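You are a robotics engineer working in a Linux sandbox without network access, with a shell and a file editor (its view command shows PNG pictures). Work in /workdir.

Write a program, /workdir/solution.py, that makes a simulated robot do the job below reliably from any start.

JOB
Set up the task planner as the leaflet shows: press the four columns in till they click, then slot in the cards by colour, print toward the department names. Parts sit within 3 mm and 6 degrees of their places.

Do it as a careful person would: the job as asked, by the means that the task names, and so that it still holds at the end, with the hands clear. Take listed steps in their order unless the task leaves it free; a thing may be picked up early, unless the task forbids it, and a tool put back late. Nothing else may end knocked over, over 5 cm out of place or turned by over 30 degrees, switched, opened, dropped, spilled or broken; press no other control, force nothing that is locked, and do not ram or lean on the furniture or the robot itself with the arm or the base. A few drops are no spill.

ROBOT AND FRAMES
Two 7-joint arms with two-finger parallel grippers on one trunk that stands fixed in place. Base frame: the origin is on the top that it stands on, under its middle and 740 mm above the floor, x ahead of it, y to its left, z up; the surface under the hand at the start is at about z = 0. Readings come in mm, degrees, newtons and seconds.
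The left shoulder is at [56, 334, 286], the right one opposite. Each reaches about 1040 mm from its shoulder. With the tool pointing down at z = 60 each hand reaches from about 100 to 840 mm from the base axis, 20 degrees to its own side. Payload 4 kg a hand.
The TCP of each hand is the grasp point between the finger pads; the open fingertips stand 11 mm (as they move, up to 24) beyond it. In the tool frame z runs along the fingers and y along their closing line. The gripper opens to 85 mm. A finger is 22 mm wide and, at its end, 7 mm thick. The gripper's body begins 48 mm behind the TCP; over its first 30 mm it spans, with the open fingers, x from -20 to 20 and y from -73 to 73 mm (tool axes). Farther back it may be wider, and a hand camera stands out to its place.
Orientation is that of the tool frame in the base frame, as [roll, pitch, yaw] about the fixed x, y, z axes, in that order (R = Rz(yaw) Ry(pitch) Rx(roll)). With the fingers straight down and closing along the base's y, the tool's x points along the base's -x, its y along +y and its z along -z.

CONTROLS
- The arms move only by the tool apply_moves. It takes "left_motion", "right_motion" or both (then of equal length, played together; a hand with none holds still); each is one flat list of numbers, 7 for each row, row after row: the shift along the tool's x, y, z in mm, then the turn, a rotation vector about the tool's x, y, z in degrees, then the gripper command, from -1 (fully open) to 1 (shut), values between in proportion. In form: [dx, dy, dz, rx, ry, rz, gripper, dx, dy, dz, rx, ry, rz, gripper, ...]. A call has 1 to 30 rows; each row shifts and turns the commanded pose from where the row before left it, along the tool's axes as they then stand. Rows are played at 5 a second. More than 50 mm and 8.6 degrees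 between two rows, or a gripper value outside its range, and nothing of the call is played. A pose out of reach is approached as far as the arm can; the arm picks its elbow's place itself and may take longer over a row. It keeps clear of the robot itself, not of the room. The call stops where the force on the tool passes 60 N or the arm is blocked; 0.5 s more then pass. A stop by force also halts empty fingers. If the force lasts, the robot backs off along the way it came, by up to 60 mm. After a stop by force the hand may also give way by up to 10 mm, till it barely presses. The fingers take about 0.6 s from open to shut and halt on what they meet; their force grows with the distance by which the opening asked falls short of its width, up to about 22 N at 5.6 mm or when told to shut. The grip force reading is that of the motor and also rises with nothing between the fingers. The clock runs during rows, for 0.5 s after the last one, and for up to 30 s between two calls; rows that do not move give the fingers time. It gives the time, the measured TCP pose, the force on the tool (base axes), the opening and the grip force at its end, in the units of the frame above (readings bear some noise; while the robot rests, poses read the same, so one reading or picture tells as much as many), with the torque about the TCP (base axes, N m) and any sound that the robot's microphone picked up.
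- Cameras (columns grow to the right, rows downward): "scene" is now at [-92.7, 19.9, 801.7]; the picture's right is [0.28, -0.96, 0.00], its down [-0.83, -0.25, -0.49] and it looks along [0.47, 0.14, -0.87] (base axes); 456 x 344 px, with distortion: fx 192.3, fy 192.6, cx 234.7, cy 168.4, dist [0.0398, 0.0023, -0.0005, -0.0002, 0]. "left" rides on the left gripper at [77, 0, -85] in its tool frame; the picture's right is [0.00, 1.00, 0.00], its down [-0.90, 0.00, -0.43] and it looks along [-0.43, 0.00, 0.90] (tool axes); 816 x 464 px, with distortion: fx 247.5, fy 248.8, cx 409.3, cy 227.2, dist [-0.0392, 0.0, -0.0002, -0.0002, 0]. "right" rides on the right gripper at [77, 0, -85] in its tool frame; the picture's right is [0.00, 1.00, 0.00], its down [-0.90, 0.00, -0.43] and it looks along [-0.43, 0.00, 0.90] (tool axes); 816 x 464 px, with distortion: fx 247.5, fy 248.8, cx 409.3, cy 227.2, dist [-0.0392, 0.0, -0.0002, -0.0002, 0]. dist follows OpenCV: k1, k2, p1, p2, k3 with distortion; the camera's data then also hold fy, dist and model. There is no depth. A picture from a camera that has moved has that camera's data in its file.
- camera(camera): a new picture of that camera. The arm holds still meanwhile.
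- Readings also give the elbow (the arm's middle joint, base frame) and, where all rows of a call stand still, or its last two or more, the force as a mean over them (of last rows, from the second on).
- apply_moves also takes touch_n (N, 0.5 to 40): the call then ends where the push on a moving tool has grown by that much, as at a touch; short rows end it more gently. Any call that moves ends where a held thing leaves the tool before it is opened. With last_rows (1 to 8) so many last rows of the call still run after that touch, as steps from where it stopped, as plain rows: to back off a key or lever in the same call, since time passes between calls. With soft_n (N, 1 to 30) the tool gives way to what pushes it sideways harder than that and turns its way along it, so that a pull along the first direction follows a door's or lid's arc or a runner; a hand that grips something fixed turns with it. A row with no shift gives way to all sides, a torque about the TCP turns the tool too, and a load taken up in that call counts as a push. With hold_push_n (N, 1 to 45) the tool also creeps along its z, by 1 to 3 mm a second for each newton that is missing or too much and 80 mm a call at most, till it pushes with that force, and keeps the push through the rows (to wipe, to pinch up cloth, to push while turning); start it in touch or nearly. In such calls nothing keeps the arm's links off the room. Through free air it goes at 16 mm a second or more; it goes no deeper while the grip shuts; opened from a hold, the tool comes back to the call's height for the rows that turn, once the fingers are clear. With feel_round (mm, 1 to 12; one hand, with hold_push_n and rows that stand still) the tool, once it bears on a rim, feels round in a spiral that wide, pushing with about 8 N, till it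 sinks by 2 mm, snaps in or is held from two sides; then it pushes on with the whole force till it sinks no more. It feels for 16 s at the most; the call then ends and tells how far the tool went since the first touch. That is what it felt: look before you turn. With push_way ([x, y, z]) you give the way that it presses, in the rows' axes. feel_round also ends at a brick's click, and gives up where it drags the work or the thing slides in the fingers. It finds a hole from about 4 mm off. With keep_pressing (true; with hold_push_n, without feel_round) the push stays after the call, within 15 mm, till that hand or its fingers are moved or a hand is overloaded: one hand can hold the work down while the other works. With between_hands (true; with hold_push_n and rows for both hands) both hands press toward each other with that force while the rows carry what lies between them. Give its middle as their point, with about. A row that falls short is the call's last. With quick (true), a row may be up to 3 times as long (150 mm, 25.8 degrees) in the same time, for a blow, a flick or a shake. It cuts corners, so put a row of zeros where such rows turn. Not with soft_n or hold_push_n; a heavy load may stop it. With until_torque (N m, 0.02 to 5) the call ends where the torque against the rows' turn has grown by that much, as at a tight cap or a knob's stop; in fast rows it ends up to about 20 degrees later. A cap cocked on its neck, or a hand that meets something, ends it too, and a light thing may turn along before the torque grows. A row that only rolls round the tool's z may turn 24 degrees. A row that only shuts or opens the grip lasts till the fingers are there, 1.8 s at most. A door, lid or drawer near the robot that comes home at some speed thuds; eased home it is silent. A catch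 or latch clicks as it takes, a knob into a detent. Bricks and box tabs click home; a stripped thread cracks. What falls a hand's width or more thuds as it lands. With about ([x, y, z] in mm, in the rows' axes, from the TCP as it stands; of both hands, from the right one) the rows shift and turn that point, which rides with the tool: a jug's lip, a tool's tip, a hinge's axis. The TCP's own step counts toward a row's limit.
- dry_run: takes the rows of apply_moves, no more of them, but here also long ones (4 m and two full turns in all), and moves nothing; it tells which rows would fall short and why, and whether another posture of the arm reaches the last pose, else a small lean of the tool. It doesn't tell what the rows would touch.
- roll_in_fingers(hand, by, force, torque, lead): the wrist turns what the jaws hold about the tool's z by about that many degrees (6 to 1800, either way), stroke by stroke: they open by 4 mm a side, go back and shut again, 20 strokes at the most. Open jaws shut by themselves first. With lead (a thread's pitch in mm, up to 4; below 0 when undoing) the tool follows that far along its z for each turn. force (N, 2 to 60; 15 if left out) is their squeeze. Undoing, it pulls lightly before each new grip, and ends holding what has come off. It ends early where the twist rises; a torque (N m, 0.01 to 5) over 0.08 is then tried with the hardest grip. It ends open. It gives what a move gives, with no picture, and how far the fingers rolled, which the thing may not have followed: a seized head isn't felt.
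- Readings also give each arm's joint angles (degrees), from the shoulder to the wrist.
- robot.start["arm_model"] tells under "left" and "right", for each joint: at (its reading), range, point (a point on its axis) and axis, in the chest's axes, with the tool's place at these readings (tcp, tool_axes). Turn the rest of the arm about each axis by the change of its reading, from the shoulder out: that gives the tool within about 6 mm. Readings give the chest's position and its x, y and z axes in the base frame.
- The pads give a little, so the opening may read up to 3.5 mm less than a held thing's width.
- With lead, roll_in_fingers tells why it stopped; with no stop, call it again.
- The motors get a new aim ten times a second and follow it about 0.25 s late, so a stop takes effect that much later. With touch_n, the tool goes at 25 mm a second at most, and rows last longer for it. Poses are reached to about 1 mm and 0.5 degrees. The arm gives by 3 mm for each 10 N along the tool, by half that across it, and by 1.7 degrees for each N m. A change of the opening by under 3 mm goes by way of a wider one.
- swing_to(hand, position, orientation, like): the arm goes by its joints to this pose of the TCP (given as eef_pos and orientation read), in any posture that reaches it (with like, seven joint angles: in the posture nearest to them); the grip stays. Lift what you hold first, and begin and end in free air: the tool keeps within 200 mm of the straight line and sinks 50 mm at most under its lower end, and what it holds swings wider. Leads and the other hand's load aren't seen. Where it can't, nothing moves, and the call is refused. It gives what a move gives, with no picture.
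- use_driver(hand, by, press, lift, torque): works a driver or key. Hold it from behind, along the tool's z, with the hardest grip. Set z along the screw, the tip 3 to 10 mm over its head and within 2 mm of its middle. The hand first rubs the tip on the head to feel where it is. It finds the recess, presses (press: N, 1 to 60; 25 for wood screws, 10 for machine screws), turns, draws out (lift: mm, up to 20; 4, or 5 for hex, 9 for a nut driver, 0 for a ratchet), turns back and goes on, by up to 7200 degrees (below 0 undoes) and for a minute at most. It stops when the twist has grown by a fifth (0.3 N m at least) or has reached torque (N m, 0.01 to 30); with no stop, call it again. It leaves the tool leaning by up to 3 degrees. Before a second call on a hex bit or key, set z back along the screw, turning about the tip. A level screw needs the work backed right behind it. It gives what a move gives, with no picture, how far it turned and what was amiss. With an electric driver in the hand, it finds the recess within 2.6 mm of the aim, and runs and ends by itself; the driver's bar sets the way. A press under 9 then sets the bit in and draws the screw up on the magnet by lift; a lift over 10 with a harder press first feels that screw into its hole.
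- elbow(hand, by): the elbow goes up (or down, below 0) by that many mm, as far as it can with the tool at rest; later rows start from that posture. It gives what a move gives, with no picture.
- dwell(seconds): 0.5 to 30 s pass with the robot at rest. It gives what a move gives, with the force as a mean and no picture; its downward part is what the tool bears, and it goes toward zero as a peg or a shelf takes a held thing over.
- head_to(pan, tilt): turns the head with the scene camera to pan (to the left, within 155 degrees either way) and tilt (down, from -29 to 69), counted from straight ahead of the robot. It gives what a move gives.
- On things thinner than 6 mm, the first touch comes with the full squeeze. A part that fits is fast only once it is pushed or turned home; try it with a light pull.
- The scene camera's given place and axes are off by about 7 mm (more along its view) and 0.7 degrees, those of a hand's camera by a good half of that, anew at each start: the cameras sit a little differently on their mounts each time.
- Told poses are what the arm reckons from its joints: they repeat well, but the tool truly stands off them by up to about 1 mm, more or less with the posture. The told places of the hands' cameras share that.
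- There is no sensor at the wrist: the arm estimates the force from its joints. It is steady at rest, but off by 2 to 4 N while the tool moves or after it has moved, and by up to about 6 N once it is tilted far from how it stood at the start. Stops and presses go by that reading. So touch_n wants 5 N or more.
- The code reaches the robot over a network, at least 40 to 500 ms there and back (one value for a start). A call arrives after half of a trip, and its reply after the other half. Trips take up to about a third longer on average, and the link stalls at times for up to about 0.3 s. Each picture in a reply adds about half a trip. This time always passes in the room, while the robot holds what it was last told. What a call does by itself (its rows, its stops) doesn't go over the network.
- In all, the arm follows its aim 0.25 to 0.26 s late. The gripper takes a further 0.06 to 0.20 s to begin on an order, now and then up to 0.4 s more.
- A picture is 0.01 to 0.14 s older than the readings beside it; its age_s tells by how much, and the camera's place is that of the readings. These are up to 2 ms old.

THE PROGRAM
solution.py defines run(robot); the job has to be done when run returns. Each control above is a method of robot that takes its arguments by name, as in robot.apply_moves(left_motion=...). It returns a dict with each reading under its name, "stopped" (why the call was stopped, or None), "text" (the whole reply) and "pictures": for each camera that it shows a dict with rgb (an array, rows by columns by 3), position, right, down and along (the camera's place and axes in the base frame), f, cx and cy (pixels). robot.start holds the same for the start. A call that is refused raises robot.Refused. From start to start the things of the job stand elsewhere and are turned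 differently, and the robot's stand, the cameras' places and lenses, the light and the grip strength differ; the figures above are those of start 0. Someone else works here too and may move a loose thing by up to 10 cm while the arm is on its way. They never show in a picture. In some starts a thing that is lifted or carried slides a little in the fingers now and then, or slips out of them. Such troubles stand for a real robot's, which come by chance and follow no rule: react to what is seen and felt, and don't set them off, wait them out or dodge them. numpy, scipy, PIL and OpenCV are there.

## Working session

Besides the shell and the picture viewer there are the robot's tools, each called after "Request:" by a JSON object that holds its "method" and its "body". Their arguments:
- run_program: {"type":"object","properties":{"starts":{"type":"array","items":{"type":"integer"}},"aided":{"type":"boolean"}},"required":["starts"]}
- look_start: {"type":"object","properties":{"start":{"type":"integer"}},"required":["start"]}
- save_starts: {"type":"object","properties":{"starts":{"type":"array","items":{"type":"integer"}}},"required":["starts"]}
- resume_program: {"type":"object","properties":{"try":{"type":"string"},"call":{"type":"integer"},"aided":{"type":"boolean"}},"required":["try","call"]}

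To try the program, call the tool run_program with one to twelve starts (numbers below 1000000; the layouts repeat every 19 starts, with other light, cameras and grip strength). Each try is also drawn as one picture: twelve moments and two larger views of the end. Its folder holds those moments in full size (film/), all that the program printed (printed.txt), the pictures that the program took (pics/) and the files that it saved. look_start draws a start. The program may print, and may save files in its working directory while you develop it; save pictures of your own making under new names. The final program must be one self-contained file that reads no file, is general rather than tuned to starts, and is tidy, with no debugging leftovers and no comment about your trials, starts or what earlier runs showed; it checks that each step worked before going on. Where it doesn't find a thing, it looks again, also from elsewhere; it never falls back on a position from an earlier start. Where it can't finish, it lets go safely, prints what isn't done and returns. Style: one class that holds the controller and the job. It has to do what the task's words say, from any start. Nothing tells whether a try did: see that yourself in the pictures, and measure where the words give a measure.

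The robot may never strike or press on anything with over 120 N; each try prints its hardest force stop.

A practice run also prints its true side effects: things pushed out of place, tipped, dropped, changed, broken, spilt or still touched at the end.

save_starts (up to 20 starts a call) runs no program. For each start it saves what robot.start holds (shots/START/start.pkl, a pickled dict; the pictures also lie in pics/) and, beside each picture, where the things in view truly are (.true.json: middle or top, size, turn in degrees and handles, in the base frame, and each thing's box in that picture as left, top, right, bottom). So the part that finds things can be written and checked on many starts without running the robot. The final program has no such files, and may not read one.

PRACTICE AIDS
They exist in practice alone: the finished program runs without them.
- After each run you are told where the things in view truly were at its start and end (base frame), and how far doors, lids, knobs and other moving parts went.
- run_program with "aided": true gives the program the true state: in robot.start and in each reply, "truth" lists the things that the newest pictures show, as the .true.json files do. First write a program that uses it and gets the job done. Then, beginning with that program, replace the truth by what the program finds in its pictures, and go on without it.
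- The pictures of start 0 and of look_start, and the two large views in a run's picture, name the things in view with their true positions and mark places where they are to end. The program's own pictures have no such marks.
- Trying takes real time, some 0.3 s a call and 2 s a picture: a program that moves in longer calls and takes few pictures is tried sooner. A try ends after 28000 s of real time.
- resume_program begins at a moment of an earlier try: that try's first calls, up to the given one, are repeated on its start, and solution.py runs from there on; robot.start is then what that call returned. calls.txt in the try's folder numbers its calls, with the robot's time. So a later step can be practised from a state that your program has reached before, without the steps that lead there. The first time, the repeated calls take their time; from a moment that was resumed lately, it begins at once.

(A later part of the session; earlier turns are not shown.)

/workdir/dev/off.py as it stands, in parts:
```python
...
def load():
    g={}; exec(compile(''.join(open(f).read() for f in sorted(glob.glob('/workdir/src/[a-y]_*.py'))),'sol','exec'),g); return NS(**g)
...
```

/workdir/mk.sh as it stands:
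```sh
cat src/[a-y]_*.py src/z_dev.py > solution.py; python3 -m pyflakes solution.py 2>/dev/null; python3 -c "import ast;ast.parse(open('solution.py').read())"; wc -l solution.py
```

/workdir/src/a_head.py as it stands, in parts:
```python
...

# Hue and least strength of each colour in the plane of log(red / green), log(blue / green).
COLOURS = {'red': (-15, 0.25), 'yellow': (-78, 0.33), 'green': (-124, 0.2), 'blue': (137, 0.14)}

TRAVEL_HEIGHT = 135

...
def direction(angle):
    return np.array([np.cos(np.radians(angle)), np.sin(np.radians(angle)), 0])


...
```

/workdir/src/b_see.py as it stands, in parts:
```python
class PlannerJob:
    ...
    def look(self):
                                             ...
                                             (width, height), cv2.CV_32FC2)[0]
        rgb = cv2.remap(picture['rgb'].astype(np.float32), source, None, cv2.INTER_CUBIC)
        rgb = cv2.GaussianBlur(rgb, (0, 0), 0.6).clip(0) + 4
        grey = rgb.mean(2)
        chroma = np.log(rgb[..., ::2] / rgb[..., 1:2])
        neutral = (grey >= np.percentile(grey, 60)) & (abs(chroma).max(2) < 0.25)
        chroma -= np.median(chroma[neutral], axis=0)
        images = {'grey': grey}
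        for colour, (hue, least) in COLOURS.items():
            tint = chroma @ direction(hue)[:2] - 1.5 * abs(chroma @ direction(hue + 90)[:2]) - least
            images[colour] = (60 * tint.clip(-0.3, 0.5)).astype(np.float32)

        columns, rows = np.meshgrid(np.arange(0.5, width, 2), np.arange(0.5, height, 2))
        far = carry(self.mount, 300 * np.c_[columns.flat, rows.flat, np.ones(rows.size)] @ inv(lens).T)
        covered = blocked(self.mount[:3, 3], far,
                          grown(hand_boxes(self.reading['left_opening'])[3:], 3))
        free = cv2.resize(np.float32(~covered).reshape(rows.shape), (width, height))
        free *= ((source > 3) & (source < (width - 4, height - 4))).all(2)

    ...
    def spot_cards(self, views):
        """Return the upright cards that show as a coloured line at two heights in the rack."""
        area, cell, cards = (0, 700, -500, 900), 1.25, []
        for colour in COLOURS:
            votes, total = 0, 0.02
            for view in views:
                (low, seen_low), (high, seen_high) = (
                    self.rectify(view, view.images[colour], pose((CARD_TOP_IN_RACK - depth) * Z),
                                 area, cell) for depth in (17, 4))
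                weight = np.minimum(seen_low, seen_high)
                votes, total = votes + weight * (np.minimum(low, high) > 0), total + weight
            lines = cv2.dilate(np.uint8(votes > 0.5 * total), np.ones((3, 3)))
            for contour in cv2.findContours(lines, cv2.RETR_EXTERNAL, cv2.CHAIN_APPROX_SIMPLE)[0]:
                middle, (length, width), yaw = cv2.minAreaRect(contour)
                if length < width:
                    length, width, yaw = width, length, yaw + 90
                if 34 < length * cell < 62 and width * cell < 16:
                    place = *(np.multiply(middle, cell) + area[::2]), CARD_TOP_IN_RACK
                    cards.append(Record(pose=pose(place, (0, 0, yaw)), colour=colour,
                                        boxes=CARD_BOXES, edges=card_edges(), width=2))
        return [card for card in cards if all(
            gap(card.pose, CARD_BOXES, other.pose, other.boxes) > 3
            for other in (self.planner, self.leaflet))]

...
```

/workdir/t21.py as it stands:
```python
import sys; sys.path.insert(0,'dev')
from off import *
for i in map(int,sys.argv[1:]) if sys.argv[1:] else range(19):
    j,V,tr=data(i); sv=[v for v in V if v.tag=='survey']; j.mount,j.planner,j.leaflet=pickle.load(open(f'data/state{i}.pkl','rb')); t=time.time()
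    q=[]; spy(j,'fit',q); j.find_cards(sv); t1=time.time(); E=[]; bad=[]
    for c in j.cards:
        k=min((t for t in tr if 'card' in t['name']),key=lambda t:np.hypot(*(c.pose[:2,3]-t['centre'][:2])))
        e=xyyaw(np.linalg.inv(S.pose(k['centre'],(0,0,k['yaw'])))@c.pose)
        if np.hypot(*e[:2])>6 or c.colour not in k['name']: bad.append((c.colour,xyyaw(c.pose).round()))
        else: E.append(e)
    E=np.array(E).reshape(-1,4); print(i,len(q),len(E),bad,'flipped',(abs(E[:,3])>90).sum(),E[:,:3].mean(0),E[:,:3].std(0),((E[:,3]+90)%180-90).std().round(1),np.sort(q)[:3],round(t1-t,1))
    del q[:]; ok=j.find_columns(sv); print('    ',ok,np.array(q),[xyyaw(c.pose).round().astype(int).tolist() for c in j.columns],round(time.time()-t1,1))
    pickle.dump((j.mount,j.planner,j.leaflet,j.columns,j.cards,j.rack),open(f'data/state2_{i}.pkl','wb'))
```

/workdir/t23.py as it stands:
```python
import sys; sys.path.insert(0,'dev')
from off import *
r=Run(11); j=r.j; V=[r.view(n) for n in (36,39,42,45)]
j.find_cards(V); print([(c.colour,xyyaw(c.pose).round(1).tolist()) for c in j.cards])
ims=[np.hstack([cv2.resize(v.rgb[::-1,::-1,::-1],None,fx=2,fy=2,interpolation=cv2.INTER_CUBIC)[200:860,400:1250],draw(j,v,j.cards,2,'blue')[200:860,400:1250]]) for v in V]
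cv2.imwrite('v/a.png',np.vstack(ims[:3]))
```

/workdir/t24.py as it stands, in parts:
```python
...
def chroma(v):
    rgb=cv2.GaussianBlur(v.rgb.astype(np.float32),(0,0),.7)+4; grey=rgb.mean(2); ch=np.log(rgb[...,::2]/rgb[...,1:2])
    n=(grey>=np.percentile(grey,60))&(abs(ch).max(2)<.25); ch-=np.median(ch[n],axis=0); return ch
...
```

View /workdir/start0/pics/000_scene.png

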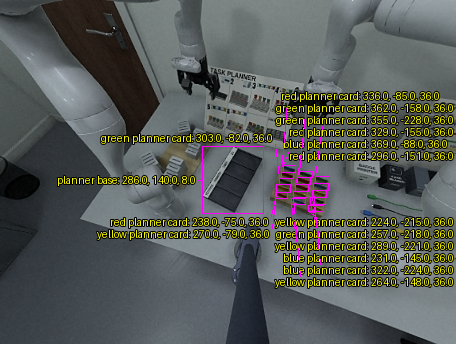

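```bash
cd /workdir; cat > t25.py <<'E'
import pickle,numpy as np,cv2
D=pickle.load(open('data/chroma.pkl','rb'))
d=lambda a: np.array([np.cos(np.radians(a)),np.sin(np.radians(a))])
COL={'red':((-10,0.27),(55,0.0)),'yellow':((-100,0.42),(-5,0.0),(-135,0.05)),'green':((-135,0.19),(175,0.03),(-70,.1)),'blue':((155,0.13),(110,0.0))}
for k,hp in COL.items():
    print(k,{n:round(float((np.min([v@d(h)-l for h,l in hp],0)>0).mean()),3) for n,v in D.items()})
im=np.full((900,900,3),255,np.uint8)
C=dict(red=(0,0,255),green=(0,160,0),blue=(255,0,0),yellow=(0,200,220),wood=(0,0,0),base=(160,0,160),grey=(150,150,150))
xs,ys=np.meshgrid(np.arange(900),np.arange(900)); ch=np.dstack([(xs-350)/330,(250-ys)/330])
for k,hp in COL.items():
    m=np.min([ch@d(h)-l for h,l in hp],0)>0; im[m]=(im[m]*.85+np.array(C[k])*.15).astype(np.uint8)
for k,v in D.items():
    for x,y in v[np.random.rand(len(v))<3000/len(v)]: cv2.circle(im,(int(350+x*330),int(250-y*330)),1,C[k],-1)
cv2.imwrite('v/a.png',im)
E
python3 t25.py
```

```text
red {'red': 0.999, 'wood': 0.012, 'yellow': 0.0, 'blue': 0.0, 'green': 0.0, 'base': 0.0, 'grey': 0.0}
yellow {'red': 0.0, 'wood': 0.01, 'yellow': 0.979, 'blue': 0.0, 'green': 0.002, 'base': 0.0, 'grey': 0.0}
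green {'red': 0.0, 'wood': 0.004, 'yellow': 0.0, 'blue': 0.0, 'green': 0.996, 'base': 0.0, 'grey': 0.0}
blue {'red': 0.0, 'wood': 0.004, 'yellow': 0.0, 'blue': 0.953, 'green': 0.0, 'base': 0.003, 'grey': 0.0}
```

View /workdir/v/a.png

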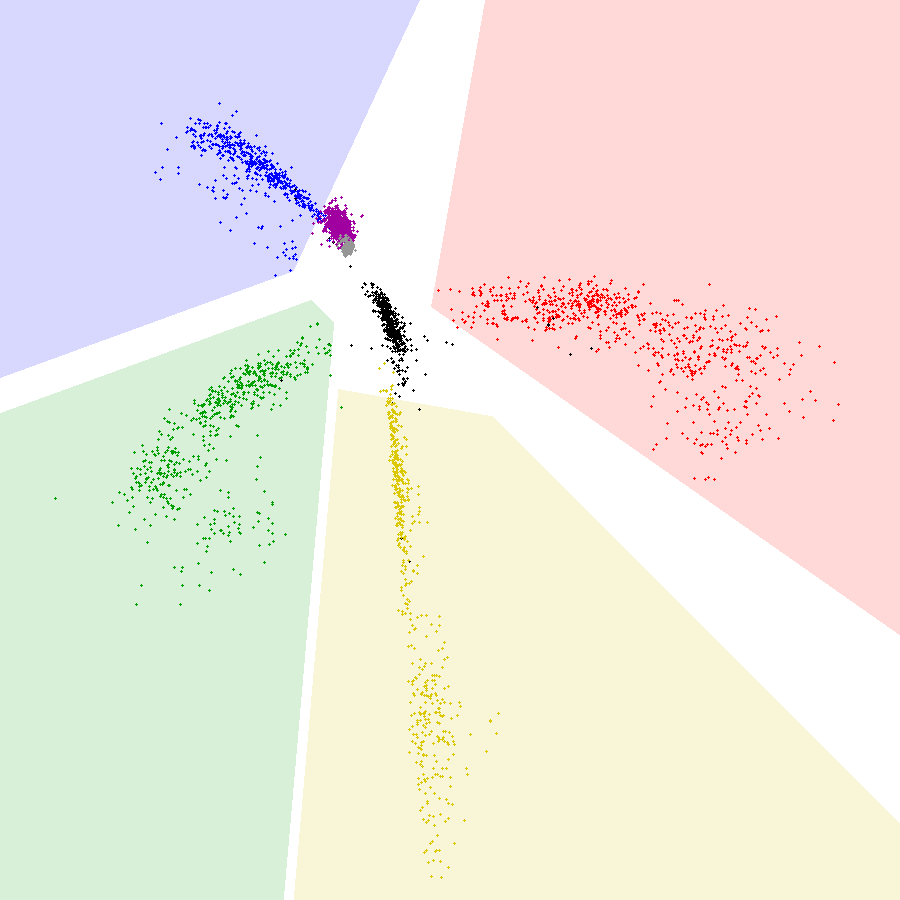

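```bash
cd /workdir; python3 - <<'E'
import re
p='src/a_head.py'; s=open(p).read()
a=s.index('# Hue and least'); b=s.index('TRAVEL_HEIGHT')
s=s[:a]+'''# Bounds of each colour in the plane of log(red / green), log(blue / green), as (hue, least amount).
COLOURS = {'red': ((-10, 0.27), (55, -0.1)), 'yellow': ((-100, 0.42), (-5, 0), (-150, -0.1)),
           'green': ((-135, 0.19), (175, 0), (-70, 0.03)), 'blue': ((155, 0.13), (110, -0.03))}

'''+s[b:]
open(p,'w').write(s)
p='src/b_see.py'; s=open(p).read()
s=s.replace('''        for colour, (hue, least) in COLOURS.items():
            tint = chroma @ direction(hue)[:2] - 1.5 * abs(chroma @ direction(hue + 90)[:2]) - least
''','''        for colour, bounds in COLOURS.items():
            tint = np.min([chroma @ direction(hue)[:2] - least for hue, least in bounds], axis=0)
''')
open(p,'w').write(s)
E
sed -i 's/^    del q\[:\]; ok=j.find_columns/    if os.environ.get("NOCOL"): continue\n    del q[:]; ok=j.find_columns/' t21.py
timeout 100 python3 -u t23.py; NOCOL=1 timeout 500 python3 -u t21.py; timeout 400 python3 -u t20.py | cut -c1-220
```

```text
[('red', [237.1, -75.9, 65.1, -95.1]), ('red', [336.4, -85.2, 65.3, -94.9]), ('red', [296.6, -151.6, 65.1, -95.6]), ('red', [329.7, -155.1, 65.1, -95.5]), ('yellow', [270.0, -78.9, 64.9, -94.7]), ('yellow', [265.1, -148.8, 65.1, -95.2]), ('yellow', [225.2, -215.8, 64.8, -97.4]), ('yellow', [290.9, -221.6, 64.8, -97.2]), ('green', [304.0, -82.3, 65.1, -93.7]), ('green', [362.7, -158.4, 65.1, -94.8]), ('green', [256.1, -218.6, 64.9, -95.7]), ('green', [355.7, -227.9, 65.3, -94.7]), ('blue', [368.8, -87.9, 65.0, -97.6]), ('blue', [229.9, -144.9, 64.8, -95.0]), ('blue', [322.6, -224.4, 65.1, -94.1])]
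0 15 15 [] flipped 15 [ 0.35  0.97 29.01] [0.81 0.67 0.02] 1.5 [0.44 0.51 0.52] 1.3
1 15 15 [] flipped 15 [ 0.69 -0.46 29.  ] [1.15 0.79 0.03] 0.7 [0.55 0.6  0.65] 1.5
2 15 15 [] flipped 15 [-0.28  0.92 29.  ] [1.03 0.69 0.01] 1.2 [0.44 0.66 0.68] 1.7
3 15 15 [] flipped 15 [ 1.08  1.52 29.  ] [0.82 0.94 0.02] 1.1 [0.63 0.66 0.68] 1.4
4 16 15 [] flipped 15 [ 0.47 -0.08 29.01] [0.86 0.55 0.02] 0.8 [0.28 0.54 0.55] 1.5
5 15 15 [] flipped 15 [-1.53 -0.71 28.99] [1.05 0.7  0.04] 1.5 [0.56 0.6  0.6 ] 1.3
6 15 15 [] flipped 15 [-0.5  -0.29 29.  ] [0.8  0.82 0.02] 1.4 [0.52 0.65 0.69] 1.6
7 15 15 [] flipped 15 [ 0.43  1.08 29.  ] [0.98 0.69 0.01] 0.7 [0.41 0.65 0.69] 1.2
8 15 15 [] flipped 15 [-0.32 -1.18 29.  ] [1.35 0.71 0.02] 1.1 [0.6  0.66 0.74] 1.2
9 15 15 [] flipped 15 [ 1.04 -1.07 28.99] [0.66 0.54 0.02] 1.2 [0.51 0.6  0.64] 1.5
10 15 15 [] flipped 15 [ 0.37  1.07 28.98] [1.22 0.74 0.04] 1.4 [0.54 0.62 0.65] 1.2
11 15 15 [] flipped 15 [-0.77 -0.03 28.99] [1.05 0.66 0.02] 0.9 [0.45 0.52 0.55] 1.2
12 16 10 [('yellow', array([ 318., -287.,   65.,   90.])), ('yellow', array([ 249., -288.,   65.,   90.])), ('green', array([ 382., -287.,   65.,   90.])), ('green', array([ 282., -288.,   65.,   90.])), ('blue', array([  16.,  -27.,   65., -174.])), ('blue', array([ 350., -288.,   65.,   90.]))] flipped 10 [-1.34  0.73 29.  ] [1.04 0.79 0.02] 0.7 [0.37 0.53 0.59] 1.5
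13 15 15 [] flipped 15 [-2.08  1.15 29.  ] [1.08 0.74 0.02] 1.3 [0.43 0.44 0.55] 1.7
14 15 15 [] flipped 15 [ 1.47  0.12 28.99] [1.32 0.66 0.02] 1.2 [0.44 0.57 0.59] 1.6
15 16 15 [] flipped 15 [ 1.45  0.2  28.99] [0.58 0.87 0.03] 1.4 [0.31 0.53 0.57] 1.7
16 15 14 [] flipped 14 [-1.1   1.   28.99] [1.2  0.61 0.02] 1.1 [0.25 0.43 0.56] 1.7
17 14 14 [] flipped 14 [-1.11 -0.51 28.99] [0.67 0.73 0.02] 0.9 [0.48 0.52 0.6 ] 1.3
18 15 15 [] flipped 15 [ 0.48  0.85 28.99] [0.83 0.71 0.01] 0.5 [0.57 0.65 0.68] 1.5
0 True [0.92 0.92 0.73 1.   0.94 1.   1.   0.93] [ 0.16  0.39 -0.   -0.24] mount [ 0.13 -0.02  0.05] print [0.89 0.7  0.57 0.6  0.59] [494.   156.35   0.     0.  ] [2.4 0.8 0.3 0.6]
    rybg rrgy ybgg b-yr
1 True [1.   1.   0.76 1.   1.   1.   1.   0.97] [ 0.88  0.76 -0.    0.57] mount [ 0.19 -0.06  0.06] print [0.9  0.83 0.6  0.61 0.59] [506.   118.74  -0.     0.  ] [2.4 0.8 0.3 0.6]
    rybg rrgy ybgg b-yr
2 True [0.86 0.86 0.98 1.   0.96 1.   1.   0.95] [-0.92 -0.74  0.   -0.52] mount [0.07 0.07 0.02] print [0.9  0.68 0.58 0.6  0.59] [497.21 100.34  -0.     2.  ] [1.9 0.6 0.2 0.4]
    rybg rrgy ybgg b-yr
3 True [1.   1.   0.96 1.   1.   1.   1.   0.98] [ 1.4   0.69 -0.    0.42] mount [ 0.1  -0.04  0.05] print [0.88 0.79 0.52 0.63 0.61] [412.07 127.6   -0.    -2.  ] [1.9 0.6 0.3 0.5]
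    rybg rrgy ybgg b-yr
4 True [0.73 0.75 0.67 0.88 0.81 0.66 0.9  0.8 ] [ 1.59  0.43 -0.01 -0.5 ] mount [ 0.14 -0.15  0.01] print [0.84 0.71 0.66 0.63 0.62] [463.71 452.09   0.     6.  ] [2.1 0.7 0.2 0.4]
    rybg rrgy ybgg b-yr
5 True [1.   1.   0.99 1.   0.79 0.74 1.   0.99] [-0.87 -1.31 -0.   -0.38] mount [ 0.03 -0.03  0.06] print [0.84 0.74 0.59 0.61 0.59] [454.  171.6   0.    1. ] [1.8 0.6 0.2 0.4]
    rybg rrgy ybgg b-yr
6 True [0.98 0.92 1.   0.98 1.   0.99 1.   0.96] [-0.51  0.5  -0.    0.45] mount [ 0.13 -0.12  0.07] print [0.91 0.74 0.53 0.59 0.59] [511.   123.73   0.     0.  ] [1.8 0.6 0.2 0.4]
    rybg rrgy ybgg b-yr
7 True [0.94 0.92 0.79 1.   0.94 1.   0.99 0.93] [ 0.69 -0.8   0.    0.16] mount [0.1  0.03 0.01] print [0.83 0.8  0.58 0.59 0.57] [500.21   4.48  -0.    -2.  ] [1.7 0.5 0.2 0.4]
    rybg rrgy ybgg b-yr
8 True [1.   1.   0.87 1.   1.   1.   1.   0.97] [ 1.3   1.25 -0.   -0.06] mount [ 0.1  -0.12  0.01] print [0.82 0.74 0.57 0.58 0.56] [506.   169.68  -0.     0.  ] [1.9 0.6 0.2 0.4]
    rybg rrgy ybgg b-yr
9 True [0.99 0.99 0.91 0.98 1.   1.   1.   0.96] [-1.47  1.15 -0.   -0.33] mount [ 0.14 -0.09  0.07] print [0.76 0.73 0.57 0.59 0.58] [477.14  56.91   0.    -2.  ] [1.8 0.6 0.2 0.5]
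    rybg rrgy ybgg b-yr
10 True [0.98 0.99 1.   0.97 1.   0.99 1.   0.99] [-0.09 -0.02  0.01  0.4 ] mount [ 0.47 -0.07  0.14] print [0.78 0.7  0.61 0.59 0.58] [442.05 194.1   -0.    -5.  ] [1.8 0.6 0.2 0.4]
    rybg rrgy ybgg b-yr
11 True [0.98 0.97 0.95 1.   0.99 1.   1.   0.97] [-0.67 -0.82  0.    0.44] mount [-0.01  0.07  0.03] print [0.8  0.76 0.53 0.58 0.57] [508.96  30.88  -0.     1.  ] [2.2 0.8 0.3 0.6]
    rybg rrgy ybgg b-yr
12 True [0.98 0.98 1.   1.   1.   0.99 1.   0.98] [-1.22  0.13  0.   -0.16] mount [ 0.18 -0.05  0.04] print [0.8  0.76 0.52 0.58 0.56] [493.93   4.27   0.    -2.  ] [2.1 0.5 0.2 0.5]
    rybg rrgy ybgg b-yr
13 True [1.   1.   1.   0.99 1.   0.99 1.   0.98] [-1.46  0.36  0.   -0.14] mount [-0.06  0.53  0.03] print [0.85 0.76 0.61 0.62 0.61] [445.73 312.04  -0.     5.  ] [2.  0.6 0.3 0.5]
    rybg rrgy ybgg b-yr
14 True [1.   1.   0.96 0.98 1.   1.   1.   0.99] [ 1.02 -0.66 -0.    0.07] mount [0.13 0.07 0.07] print [0.89 0.79 0.56 0.58 0.56] [500.   131.77   0.     2.  ] [2.4 0.8 0.3 0.6]
    rybg rrgy ybgg b-yr
15 True [0.99 1.   0.92 1.   0.75 0.74 1.   0.96] [ 0.88 -0.47  0.    0.4 ] mount [0.17 0.   0.09] print [0.75 0.77 0.62 0.62 0.6 ] [446.07 104.99  -0.    -2.  ] [2.  0.6 0.2 0.5]
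    rybg rrgy ybgg b-yr
16 True [0.92 0.92 0.82 0.99 1.   0.96 0.97 0.92] [-0.6   0.91 -0.    0.48] mount [0.07 0.   0.05] print [0.86 0.68 0.55 0.6  0.6 ] [509.    58.35  -0.     0.  ] [2.1 0.6 0.2 0.4]
    rybg rrgy ybgg b-yr
17 True [0.75 0.75 0.98 1.   1.   1.   1.   0.96] [ 1.1  -0.51 -0.    0.15] mount [ 0.08  0.1  -0.02] print [0.88 0.7  0.53 0.59 0.58] [494.21 151.96   0.    -5.  ] [2.  0.6 0.2 0.5]
    rybg rrgy ybgg b-yr
18 True [0.98 0.98 0.94 0.98 0.99 1.   1.   0.95] [ 0.81  0.24 -0.   -0.03] mount [ 0.11 -0.04  0.01] print [0.91 0.77 0.61 0.61 0.59] [492.47  55.59   0.    -4.  ] [2.4 0.8 0.3 0.5]
    rybg rrgy ybgg b-yr
```

```bash
cd /workdir; python3 - <<'E'
p='src/b_see.py'; s=open(p).read()
s=s.replace("area, cell, cards = (0, 700, -500, 900), 1.25, []","area, cell, cards = (70, 700, -500, 900), 1.25, []")
open(p,'w').write(s)
E
sh mk.sh
```

```text
1078 solution.py
```

Request:
{"method": "run_program", "body": {"starts": [0], "aided": true}}

```text
start 0: the program ran to its end; ended at 2137 s after 997 calls; force stops 0; side effects: none; picture: runs/012_start0/film.png
truly, at the start (base frame, mm): planner base middle [286.0, 140.0, 8.0], turned 170.0 degrees; red planner card middle [296.0, -151.0, 36.0], turned -96.0 degrees; yellow planner card middle [224.0, -215.0, 36.0], turned -96.0 degrees; blue planner card middle [369.0, -88.0, 36.0], turned -96.0 degrees; green planner card middle [257.0, -218.0, 36.0], turned -96.0 degrees; red planner card middle [238.0, -75.0, 36.0], turned -96.0 degrees; red planner card middle [329.0, -155.0, 36.0], turned -96.0 degrees; green planner card middle [355.0, -228.0, 36.0], turned -96.0 degrees; yellow planner card middle [270.0, -79.0, 36.0], turned -96.0 degrees; yellow planner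 card middle [289.0, -221.0, 36.0], turned -96.0 degrees; blue planner card middle [231.0, -145.0, 36.0], turned -96.0 degrees; green planner card middle [362.0, -158.0, 36.0], turned -96.0 degrees; green planner card middle [303.0, -82.0, 36.0], turned -96.0 degrees; blue planner card middle [322.0, -224.0, 36.0], turned -96.0 degrees; yellow planner card middle [264.0, -148.0, 36.0], turned -96.0 degrees; red planner card middle [336.0, -85.0, 36.0], turned -96.0 degrees
truly, at the end (base frame, mm): planner base middle [286.0, 140.0, 8.0], turned 170.0 degrees; red planner card middle [387.0, 93.0, 72.0], turned 169.0 degrees; green planner card middle [245.0, 119.0, 72.0], turned 170.0 degrees; red planner card middle [382.0, 64.0, 86.0], turned 169.0 degrees; red planner card middle [316.0, 106.0, 72.0], turned 170.0 degrees; green planner card middle [169.0, 103.0, 86.0], turned 170.0 degrees; yellow planner card middle [257.0, 176.0, 44.0], turned 169.0 degrees; yellow planner card middle [174.0, 132.0, 72.0], turned 170.0 degrees; blue planner card middle [322.0, 134.0, 58.0], turned 169.0 degrees; green planner card middle [250.0, 147.0, 58.0], turned 170.0 degrees; green planner card middle [180.0, 160.0, 58.0], turned 170.0 degrees; blue planner card middle [240.0, 90.0, 86.0], turned 170.0 degrees; yellow planner card middle [312.0, 77.0, 86.0], turned 170.0 degrees; red planner card middle [185.0, 189.0, 44.0], turned 170.0 degrees; slotted column middle [390.0, 107.0, 50.0], turned 169.0 degrees; slotted column middle [248.0, 133.0, 50.0], turned 169.0 degrees
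4 of 4 columns and 15 of 15 cards
real 1832 sim 2136.6 calls 997 {'snap': 11, 'pop': 7}
```

View /workdir/runs/012_start0/film.png

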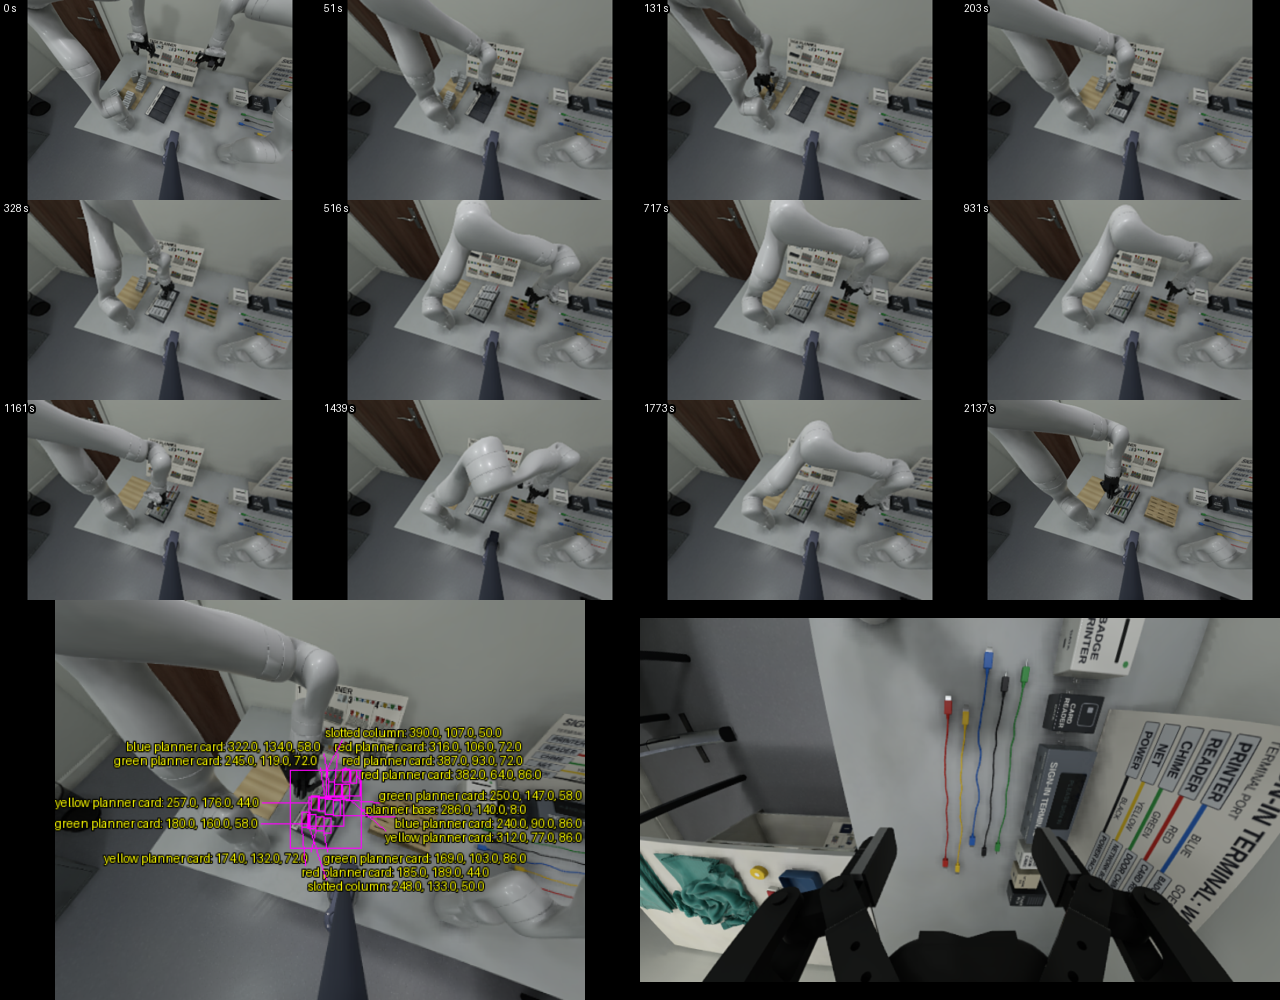

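```bash
cd /workdir; grep -n -E "HEARD|^short|^column|^card|^< pick|^< insert|^> " runs/012_start0/log.txt | cut -c1-170 | head -150
```

```text
59:> locate_cards
98:column 3 [204.9 388.2   3.5  -0.4  -0.2 -96.9] [ -0.   13.   62.5 180.   25.   90. ]
113:< pick True
129:#69 apply 7 6 t 167.20 [175.3 133.6  71.3] F [-0.9 -2.5 -4.6] o 56.20  HEARD snap STOP stopped in row 4 (left hand): the force on the tool changed by as much as was a
130:short 0.30 ['snap']
131:< insert True
133:> release
136:column 2 [451.3 446.6   6.2  -0.1   0.  122.8] [ -0.    9.   63.4 180.    0.  -90. ]
151:< pick True
166:short 5.70 ['snap']
183:short 4.70 ['snap']
200:short 5.20 ['snap']
217:#122 apply 7 6 t 272.40 [246.4 124.7  72.3] F [ 3.2 -1.  -1.6] o 56.20  HEARD snap STOP stopped in row 5 (left hand): the force on the tool changed by as much as was 
218:short -0.40 ['snap', 'snap']
219:< insert True
221:> release
222:#124 apply 4  t 275.80 [245.7 124.4  72. ] F [0.5 0.2 1.9] o 59.80  HEARD pop 
224:column 1 [228.2 513.5   4.8  -0.5  -0.  142.8] [ -0.    7.4  63.3 180.   10.  -90. ]
239:< pick True
267:#152 apply 7 6 t 336.00 [317.6 113.1  71. ] F [ 0.7  1.  -1.4] o 56.20  HEARD snap STOP stopped in row 4 (left hand): the force on the tool changed by as much as was 
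268:short -0.50 ['pop', 'snap']
269:< insert True
271:> release
272:#154 apply 4  t 339.40 [317.6 112.4  71. ] F [0.2 0.5 0.4] o 59.80  HEARD pop 
274:column 0 [378.  354.    7.1  -0.2   1.  -96.9] [  -0.     9.    63.4 -180.     0.    90. ]
289:< pick True
304:#175 apply 7 6 t 384.20 [388.1  98.8  72. ] F [ 0.7 -1.  -2.5] o 56.20  HEARD snap STOP stopped in row 6 (left hand): the force on the tool changed by as much as was 
305:short -1.60 ['pop', 'snap']
306:< insert True
308:> release
309:#177 apply 4  t 388.10 [387.7  98.   72.2] F [ 0.  -1.   1.1] o 59.80  HEARD pop 
311:card (0, 3) 2.57 [237.1 -76.1  65.4   0.   -0.  -95. ] [  0.   -0.   10.5 180.    0.   -0. ]
326:< pick False
327:> locate_cards
357:card (0, 3) 2.57 [238.1 -76.2  65.2   0.   -0.  -95. ] [  0.   -0.   10.5 180.    0.   -0. ]
371:< pick True
389:short -1.80 ['snap', 'pop']
390:< insert True
391:> release
394:card (1, 3) 2.55 [ 265.6 -148.7   64.8   -0.     0.   -95.2] [  0.   -0.   10.5 180.    0.   -0. ]
408:< pick True
423:#248 apply 10 6 t 537.60 [310.4  78.3 125.3] F [-0.4 -1.8  1.5] o 2.20  HEARD snap STOP stopped in row 9 (left hand): the force on the tool changed by as much as was 
424:short -2.30 ['pop', 'snap']
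425:< insert True
426:> release
429:card (2, 3) 1.66 [ 322.6 -224.6   65.1    0.    -0.   -94.3] [  0.   -0.   10.5 180.    0.   -0. ]
444:< pick True
458:#271 apply 10 6 t 586.00 [240.9  91.  125.7] F [ 1.  -0.9  1.2] o 2.20  HEARD snap STOP stopped in row 9 (left hand): the force on the tool changed by as much as was 
459:short -1.90 ['snap', 'snap']
460:< insert True
461:> release
464:card (3, 3) 0.32 [ 355.9 -227.8   65.5    0.    -0.   -95.5] [  0.   -0.   10.5 180.    0.   -0. ]
473:< pick False
474:> locate_cards
502:card (3, 3) 0.32 [ 356.5 -227.4   65.4    0.    -0.   -94.9] [  0.   -0.   10.5 180.    0.   -0. ]
516:< pick False
517:> locate_cards
545:card (3, 3) 0.32 [ 356.  -227.5   65.3    0.    -0.   -94.2] [  0.   -0.   10.5 180.    0.   -0. ]
560:< pick False
561:> locate_cards
589:card (3, 3) 0.32 [ 355.7 -227.1   65.4    0.    -0.   -94.8] [  0.   -0.   10.5 180.    0.   -0. ]
598:< pick False
599:> locate_cards
681:card (3, 3) 0.32 [ 355.8 -227.3   65.9    0.    -0.   -95.4] [  0.   -0.   10.5 180.    0.   -0. ]
696:< pick True
711:#408 apply 10 6 t 916.60 [169.7 103.9 125.7] F [-1.5 -1.2  0.8] o 2.20  HEARD snap STOP stopped in row 9 (left hand): the force on the tool changed by as much as was 
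712:short -2.30 ['snap', 'snap']
713:< insert True
714:> release
717:card (0, 2) 4.63 [ 296.5 -152.    65.1   -0.     0.   -95. ] [  0.   -0.   10.5 180.    0.   -0. ]
731:< pick True
749:short -1.30 ['snap', 'snap']
750:< insert True
751:> release
754:card (1, 2) 4.40 [ 329.7 -154.8   65.9   -0.    -0.   -95.5] [ -0.    0.   10.5 180.    0.  180. ]
772:< pick True
788:short -0.60 ['snap', 'snap']
789:< insert True
790:> release
793:card (2, 2) 4.04 [ 256.8 -217.9   66.2   -0.     0.   -95.3] [  0.   -0.   10.5 180.    0.   -0. ]
808:< pick True
823:short -0.10 ['snap', 'snap']
824:< insert True
825:> release
828:card (3, 2) 5.12 [ 290.4 -221.    65.8   -0.    -0.   -96.5] [ -2.1   0.   11.4 180.   -5.   -0. ]
838:< pick False
839:> locate_cards
863:card (3, 2) 5.12 [ 224.1 -215.1   65.1   -0.    -0.   -95.3] [ -2.1   0.   11.4 180.   -5.   -0. ]
878:< pick True
892:short 36.40 ['snap', 'snap']
909:short 4.40 ['snap', 'snap']
925:short 4.30 ['snap', 'snap']
942:short 4.00 ['snap', 'snap']
956:short 36.40 ['snap', 'snap']
958:< insert False
959:> put_back
965:> release
968:> locate_cards
992:card (3, 2) 5.25 [ 290.8 -221.3   65.    -0.     0.   -92.3] [ -2.1   0.   11.4 180.   -5.   -0. ]
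1007:< pick True
1021:short 30.60 ['snap', 'snap']
1035:short 31.30 ['snap', 'snap']
1050:short 31.00 ['snap', 'snap']
1065:short 30.70 ['snap', 'snap']
1079:short 31.30 ['snap', 'snap']
1081:< insert False
1082:> put_back
1088:> release
1091:> locate_cards
1116:card (3, 2) 5.33 [ 289.3 -221.3   64.9   -0.    -0.   -92. ] [ -2.1   0.   11.4 180.   -5.   -0. ]
1131:< pick True
1146:short -0.10 ['snap', 'snap']
1147:< insert True
1148:> release
1149:#691 apply 4  t 1495.60 [176.  132.8 113.2] F [-1.  -0.9  1. ] o 7.90  HEARD pop 
1151:card (0, 1) 4.81 [ 222.1 -213.8   65.1    0.    -0.   -96. ] [  0.   -0.   10.5 180.    0.   -0. ]
1167:< pick True
1184:short 5.70 ['snap', 'pop']
1185:#717 apply 6  t 1549.60 [392.1 122.5 147.3] F [-0.8 -1.1  1.3] o 2.20  HEARD pop 
1199:#727 apply 10 6 t 1567.10 [394.  122.3 104.4] F [-1.  -0.9  2.4] o 2.20  HEARD snap STOP stopped in row 4 (left hand): the force on the tool changed by as much as wa
1200:short 5.60 ['pop', 'snap']
1217:short 6.20 ['pop', 'snap']
1218:#740 apply 6  t 1589.80 [392.  123.4 146.8] F [-0.3 -1.1 -0.5] o 2.20  HEARD pop 
1232:#750 apply 10 6 t 1607.10 [393.9 122.1 104.3] F [-1.3 -0.4  1.7] o 2.20  HEARD snap STOP stopped in row 4 (left hand): the force on the tool changed by as much as wa
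1233:short 5.60 ['pop', 'snap']
1250:short 5.40 ['pop', 'snap']
1252:< insert False
1253:> put_back
1260:> release
1263:> locate_cards
1285:card (0, 1) 4.76 [ 220.6 -213.    64.9   -0.    -0.   -96.2] [  0.   -0.   10.5 180.    0.   -0. ]
1294:< pick False
1295:> locate_cards
1318:card (0, 1) 4.76 [ 220.5 -213.1   64.9   -0.    -0.   -96.1] [  0.   -0.   10.5 180.    0.   -0. ]
1327:< pick False
1328:> locate_cards
1350:card (0, 1) 4.76 [ 220.7 -213.1   64.9   -0.    -0.   -96.2] [  0.   -0.   10.5 180.    0.   -0. ]
1364:< pick True
1379:#843 apply 8 6 t 1809.40 [392.5 121.8 105.6] F [-0.6 -1.   0.7] o 2.20  HEARD pop 
1381:short -0.80 ['snap', 'pop']
1382:< insert True
1383:> release
1386:card (1, 1) 4.81 [ 229.  -144.3   64.9   -0.    -0.   -99.3] [ -0.    0.   10.5 180.    0.  180. ]
1404:< pick True
1422:short -1.40 ['snap', 'pop']
1423:< insert True
1424:> release
1427:card (2, 1) 4.10 [ 360.6 -158.7   65.1    0.    -0.   -96.2] [ -0.    0.   10.5 180.    0.  180. ]
1443:< pick True
1458:short -1.20 ['snap', 'pop']
```

```bash
cd /workdir; sed -n '98,226p' runs/012_start0/log.txt | sed 's/STOP stopped in row \([0-9]*\).*/STOP\1/' | cut -c1-150
```

```text
column 3 [204.9 388.2   3.5  -0.4  -0.2 -96.9] [ -0.   13.   62.5 180.   25.   90. ]
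#49 apply 4  t 125.60 [459.4 103.6 230.1] F [-0.4 -0.9  0.6] o 72.40   
#50 swing 0  t 131.20 [217.8 387.7 155.9] F [ 1.4 -1.4  3.2] o 72.40 J [-15  16  -8 129   9  60   8]  
#51 apply 1  t 132.20 [218.2 387.6 156. ] F [ 1.4 -1.2  2.8] o 72.40   
#52 camera 
   fit grey 0.79 [-1.2 -0.2  2.5 -0.3  0.5  0.2]
#53 apply 4  t 134.70 [218.7 388.6 118.2] F [0.1 0.5 1.8] o 72.40   
#54 camera 
   fit grey 0.74 [ 0.2  0.2  0.3  0.2 -0.  -0.1]
   fit grey 0.73 [-0.1  0.4  0.3  0.  -0.  -0.1]
#55 apply 3  t 136.90 [218.6 388.8 114.2] F [0.  0.3 1.3] o 72.40   
#56 apply 2  t 138.10 [219.6 388.  114.2] F [0.3 0.  1.7] o 72.40   
#57 apply 12 8 t 141.40 [218.9 388.1  68.7] F [ 1.2 -0.3  2.6] o 72.40   
#58 apply 4  t 143.40 [219.1 388.2  69. ] F [ 1.  -0.3  2.4] o 56.50   
#59 apply 6  t 145.50 [219.7 388.4 113.4] F [-0.6 -0.1 -0.3] o 56.50   
< pick True
#60 apply 4  t 147.20 [219.6 388.1 198.2] F [ 0.  -2.1  0.2] o 56.50   
#61 swing 0  t 151.90 [174.7 134.3 197.9] F [ 0.1 -1.7 -0.2] o 56.20 J [ 64  15 -12 118  14  71  17]  
#62 apply 1  t 152.90 [174.8 134.3 197.9] F [-0.1 -1.7  0. ] o 56.20   
#63 camera 
   fit grey 0.31 [ 0.  -0.3 -0.1 -0.3  0.   0. ]
< look_holding [ -0.   13.   62.5 180.   25.   90. ]
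   fit planner 1.00 [-0.4  0.2  0.6 -0.   0.1 -0.1]
#64 apply 24 10 t 159.30 [174.8 133.   90.4] F [-0.3 -0.5 -0.6] o 56.20   
#65 camera 
   fit grey 0.26 [-0.  -0.3 -0.1 -0.3 -0.  -0. ]
< look_holding [ -0.   13.   62.5 180.   25.   90. ]
   fit planner 0.89 [ 0.2 -0.3  0.1 -0.   0.   0. ]
#66 apply 3  t 161.60 [174.7 133.8  85.1] F [-0.5 -1.3 -0.5] o 56.20   
#67 apply 2  t 162.90 [174.7 133.8  86.5] F [-0.9 -1.  -0.3] o 56.20   
#68 apply 9 6 t 165.50 [175.2 133.9  73.2] F [-0.1 -1.6  0.6] o 56.20   
#69 apply 7 6 t 167.20 [175.3 133.6  71.3] F [-0.9 -2.5 -4.6] o 56.20  HEARD snap STOP4
short 0.30 ['snap']
< insert True
#70 apply 5 8 t 168.90 [175.3 133.6  71.3] F [-1.1 -2.5  0.6] o 56.20   STOP4
> release
#71 apply 4  t 170.70 [175.3 133.6  71.2] F [-0.6 -1.1  0.8] o 60.10   
#72 apply 6  t 172.80 [174.7 134.  116.6] F [-0.4 -0.9  0.3] o 60.10   
column 2 [451.3 446.6   6.2  -0.1   0.  122.8] [ -0.    9.   63.4 180.    0.  -90. ]
#73 apply 4  t 175.10 [174.8 134.  116.5] F [-0.5 -1.   0.4] o 72.00   
#74 apply 2  t 176.30 [174.7 134.4 153.9] F [ 0.6 -0.9  0.4] o 72.00   
#75 swing 0  t 181.30 [443.8 443.5 159. ] F [0.4 0.5 1.7] o 72.00 J [-22  23  -8 108   4  49 -20]  
#76 apply 1  t 182.30 [443.9 443.1 159.2] F [0.8 1.  1.1] o 72.00   
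#77 camera 
   fit grey 0.95 [-0.4  0.6 -0.4  0.  -0.4 -0. ]
#78 apply 4  t 184.80 [443.9 442.1 118.5] F [ 0.  -1.   0.8] o 72.00   
#79 camera 
   fit grey 0.90 [-0.4 -0.1  0.4  0.1 -0.  -0. ]
   fit grey 0.90 [-0.2  0.2 -0.   0.1  0.4  0.2]
#80 apply 3  t 187.10 [444.  442.2 114.7] F [-0.1 -0.9  1.6] o 72.00   
#81 apply 12 8 t 190.30 [443.7 441.5  69.7] F [0.3 0.1 1.2] o 72.00   
#82 apply 4  t 192.40 [444.1 442.   70.2] F [0.6 1.  0.9] o 56.20   
#83 apply 6  t 194.40 [443.8 441.6 115.3] F [ 1.3 -1.1  0.2] o 56.20   
< pick True
#84 apply 4  t 196.10 [443.5 441.4 199.3] F [ 0.9 -0.9 -0.1] o 56.20   
#85 swing 0  t 202.70 [246.3 125.4 198.8] F [ 0.  -1.1 -0.8] o 56.20 J [  33    5  -16  124    2   51 -129]  
#86 apply 1  t 203.70 [246.4 125.5 198.3] F [ 0.2 -1.  -1.1] o 56.20   
#87 camera 
   fit grey 0.79 [-0.2 -0.6 -1.1 -0.7 -0.  -0.1]
< look_holding [  0.2   8.8  64.6 180.    0.7 -89.9]
   fit planner 0.97 [ 0.1 -0.1 -0.6 -0.1 -0.1  0.1]
#88 apply 24 10 t 210.30 [246.6 125.2  93.1] F [ 0.1 -0.5  0.5] o 56.20   
#89 camera 
   fit grey 0.82 [ 0.  -0.2  0.1 -0.1  0.1 -0. ]
< look_holding [   0.1    8.9   64.5 -180.     0.8  -89.9]
   fit planner 0.88 [-0.2  0.4  0.   0.   0.   0. ]
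#90 apply 3  t 212.60 [246.8 124.8  87.5] F [ 0.9 -0.2 -0.4] o 56.20   
#91 apply 9 6 t 215.40 [246.9 124.6  78.3] F [ 0.3 -0.2 -0.2] o 56.20   STOP9
short 5.70 ['snap']
#92 apply 3  t 216.80 [247.  124.2  95.9] F [ 1.2  0.6 -1.5] o 56.20   
#93 apply 5  t 218.70 [246.5 123.5 199.9] F [ 0.5 -0.1 -1.5] o 56.20   
#94 swing 0  t 219.80 [246.  124.9 199.9] F [ 0.  -0.3 -1.1] o 56.20 J [  38    4   -9  125    0   51 -128]  
#95 apply 1  t 220.90 [245.9 124.9 199.5] F [ 0.2 -0.2 -1.3] o 56.20   
#96 camera 
   fit grey 0.80 [-0.1  0.1 -0.3 -0.  -0.   0.1]
< look_holding [   0.2    8.8   64.8 -180.     0.8  -89.9]
   fit planner 0.98 [ 0.2 -0.5  0.  -0.  -0.   0. ]
#97 apply 24 10 t 227.40 [246.5 125.6  94. ] F [-0.2 -0.4 -0.2] o 56.20   
#98 camera 
   fit grey 0.80 [ 0.  -0.2  0.2 -0.1  0.  -0.1]
< look_holding [   0.1    8.9   64.6 -179.9    0.9  -89.9]
   fit planner 0.91 [-0.2  0.5  0.1  0.   0.1  0. ]
#99 apply 3  t 229.60 [247.  124.9  89. ] F [-0.7 -0.8 -0.4] o 56.20   
#100 apply 2  t 230.90 [246.5 125.1  86.9] F [-1.3 -0.7 -0.3] o 56.20   
#101 apply 9 6 t 233.80 [246.8 125.3  77.5] F [-0.1 -1.2 -0.7] o 56.20   STOP9
short 4.70 ['snap']
#102 apply 3  t 235.20 [246.2 125.1  95.9] F [ 0.1 -0.9 -1.1] o 56.20   
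#103 apply 5  t 237.10 [245.8 124.7 200. ] F [ 0.1 -0.1 -1.3] o 56.20   
#104 swing 0  t 238.30 [246.5 124.9 199.3] F [-0.2 -0.5  0.2] o 56.20 J [  39    4   -8  125    0   50 -127]  
#105 apply 1  t 239.30 [246.6 125.  199.9] F [-0.3 -0.3 -0.1] o 56.20   
#106 camera 
   fit grey 0.83 [-0.1  0.2 -0.4  0.1 -0.   0. ]
< look_holding [   0.2    8.7   65.  -180.     0.8  -89.9]
   fit planner 0.99 [ 0.2 -0.3 -0.5 -0.  -0.   0. ]
#107 apply 24 10 t 245.80 [246.7 125.3  92. ] F [ 1.4  0.4 -0.3] o 56.20   
#108 camera 
   fit grey 0.78 [ 0.  -0.1  0.4  0.1  0.  -0. ]
< look_holding [   0.1    8.9   64.6 -179.9    0.7  -89.9]
   fit planner 0.91 [-0.2  0.3  0.4  0.   0.  -0. ]
#109 apply 3  t 248.20 [246.8 125.2  86.9] F [-0.1 -0.1  0.2] o 56.20   
#110 apply 2  t 249.40 [246.6 124.6  87.7] F [ 0.  -0.2  0. ] o 56.20   
#111 apply 9 6 t 252.30 [246.9 124.9  77.8] F [-0.5 -0.4  0.3] o 56.20   STOP9
short 5.20 ['snap']
#112 apply 3  t 253.70 [247.  124.1  95.5] F [-0.6 -0.8 -0.8] o 56.20   
#113 apply 5  t 255.60 [246.4 124.2 199.4] F [ 0.1 -0.4  0. ] o 56.20   
#114 swing 0  t 256.90 [246.5 124.1 199.7] F [-0.2 -0.8  0. ] o 56.20 J [  40    4   -7  124    0   51 -128]  
#115 apply 1  t 257.90 [246.4 124.1 199.7] F [-0.3 -0.6  0. ] o 56.20   
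#116 camera 
   fit grey 0.79 [-0.   0.  -0.1 -0.  -0.   0. ]
< look_holding [   0.2    8.9   64.7 -180.     0.7  -89.9]
   fit planner 0.99 [-0.1 -0.4 -0.4 -0.1 -0.   0. ]
#117 apply 24 10 t 264.40 [246.6 125.4  91.4] F [ 0.7  0.  -0.1] o 56.20   
#118 camera 
   fit grey 0.77 [ 0.  -0.1  0.1 -0.   0.  -0. ]
< look_holding [   0.1    8.9   64.6 -180.     0.8  -89.9]
   fit planner 0.91 [ 0.1  0.6  0.4  0.1  0.1 -0.1]
#119 apply 3  t 266.70 [247.  125.3  86.8] F [ 0.3  0.2 -0.7] o 56.20   
#120 apply 2  t 268.00 [245.8 124.9  88. ] F [ 0.3 -0.4 -1.1] o 56.20   
#121 apply 9 6 t 270.60 [245.8 124.9  75.7] F [1.5 1.  0. ] o 56.20   
#122 apply 7 6 t 272.40 [246.4 124.7  72.3] F [ 3.2 -1.  -1.6] o 56.20  HEARD snap STOP5
short -0.40 ['snap', 'snap']
< insert True
#123 apply 5 8 t 274.20 [246.4 124.7  72.3] F [ 0.9 -0.9  1.5] o 56.20   STOP5
> release
#124 apply 4  t 275.80 [245.7 124.4  72. ] F [0.5 0.2 1.9] o 59.80  HEARD pop 
#125 apply 6  t 277.90 [245.3 124.2 117. ] F [ 0.  -0.9  1.6] o 59.80   
column 1 [228.2 513.5   4.8  -0.5  -0.  142.8] [ -0.    7.4  63.3 180.   10.  -90. ]
#126 apply 4  t 280.00 [245.3 124.2 116.8] F [ 0.1 -0.5  1.3] o 72.00   
#127 apply 2  t 281.30 [245.9 124.1 150.8] F [ 0.7 -1.4  1. ] o 71.60   
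```

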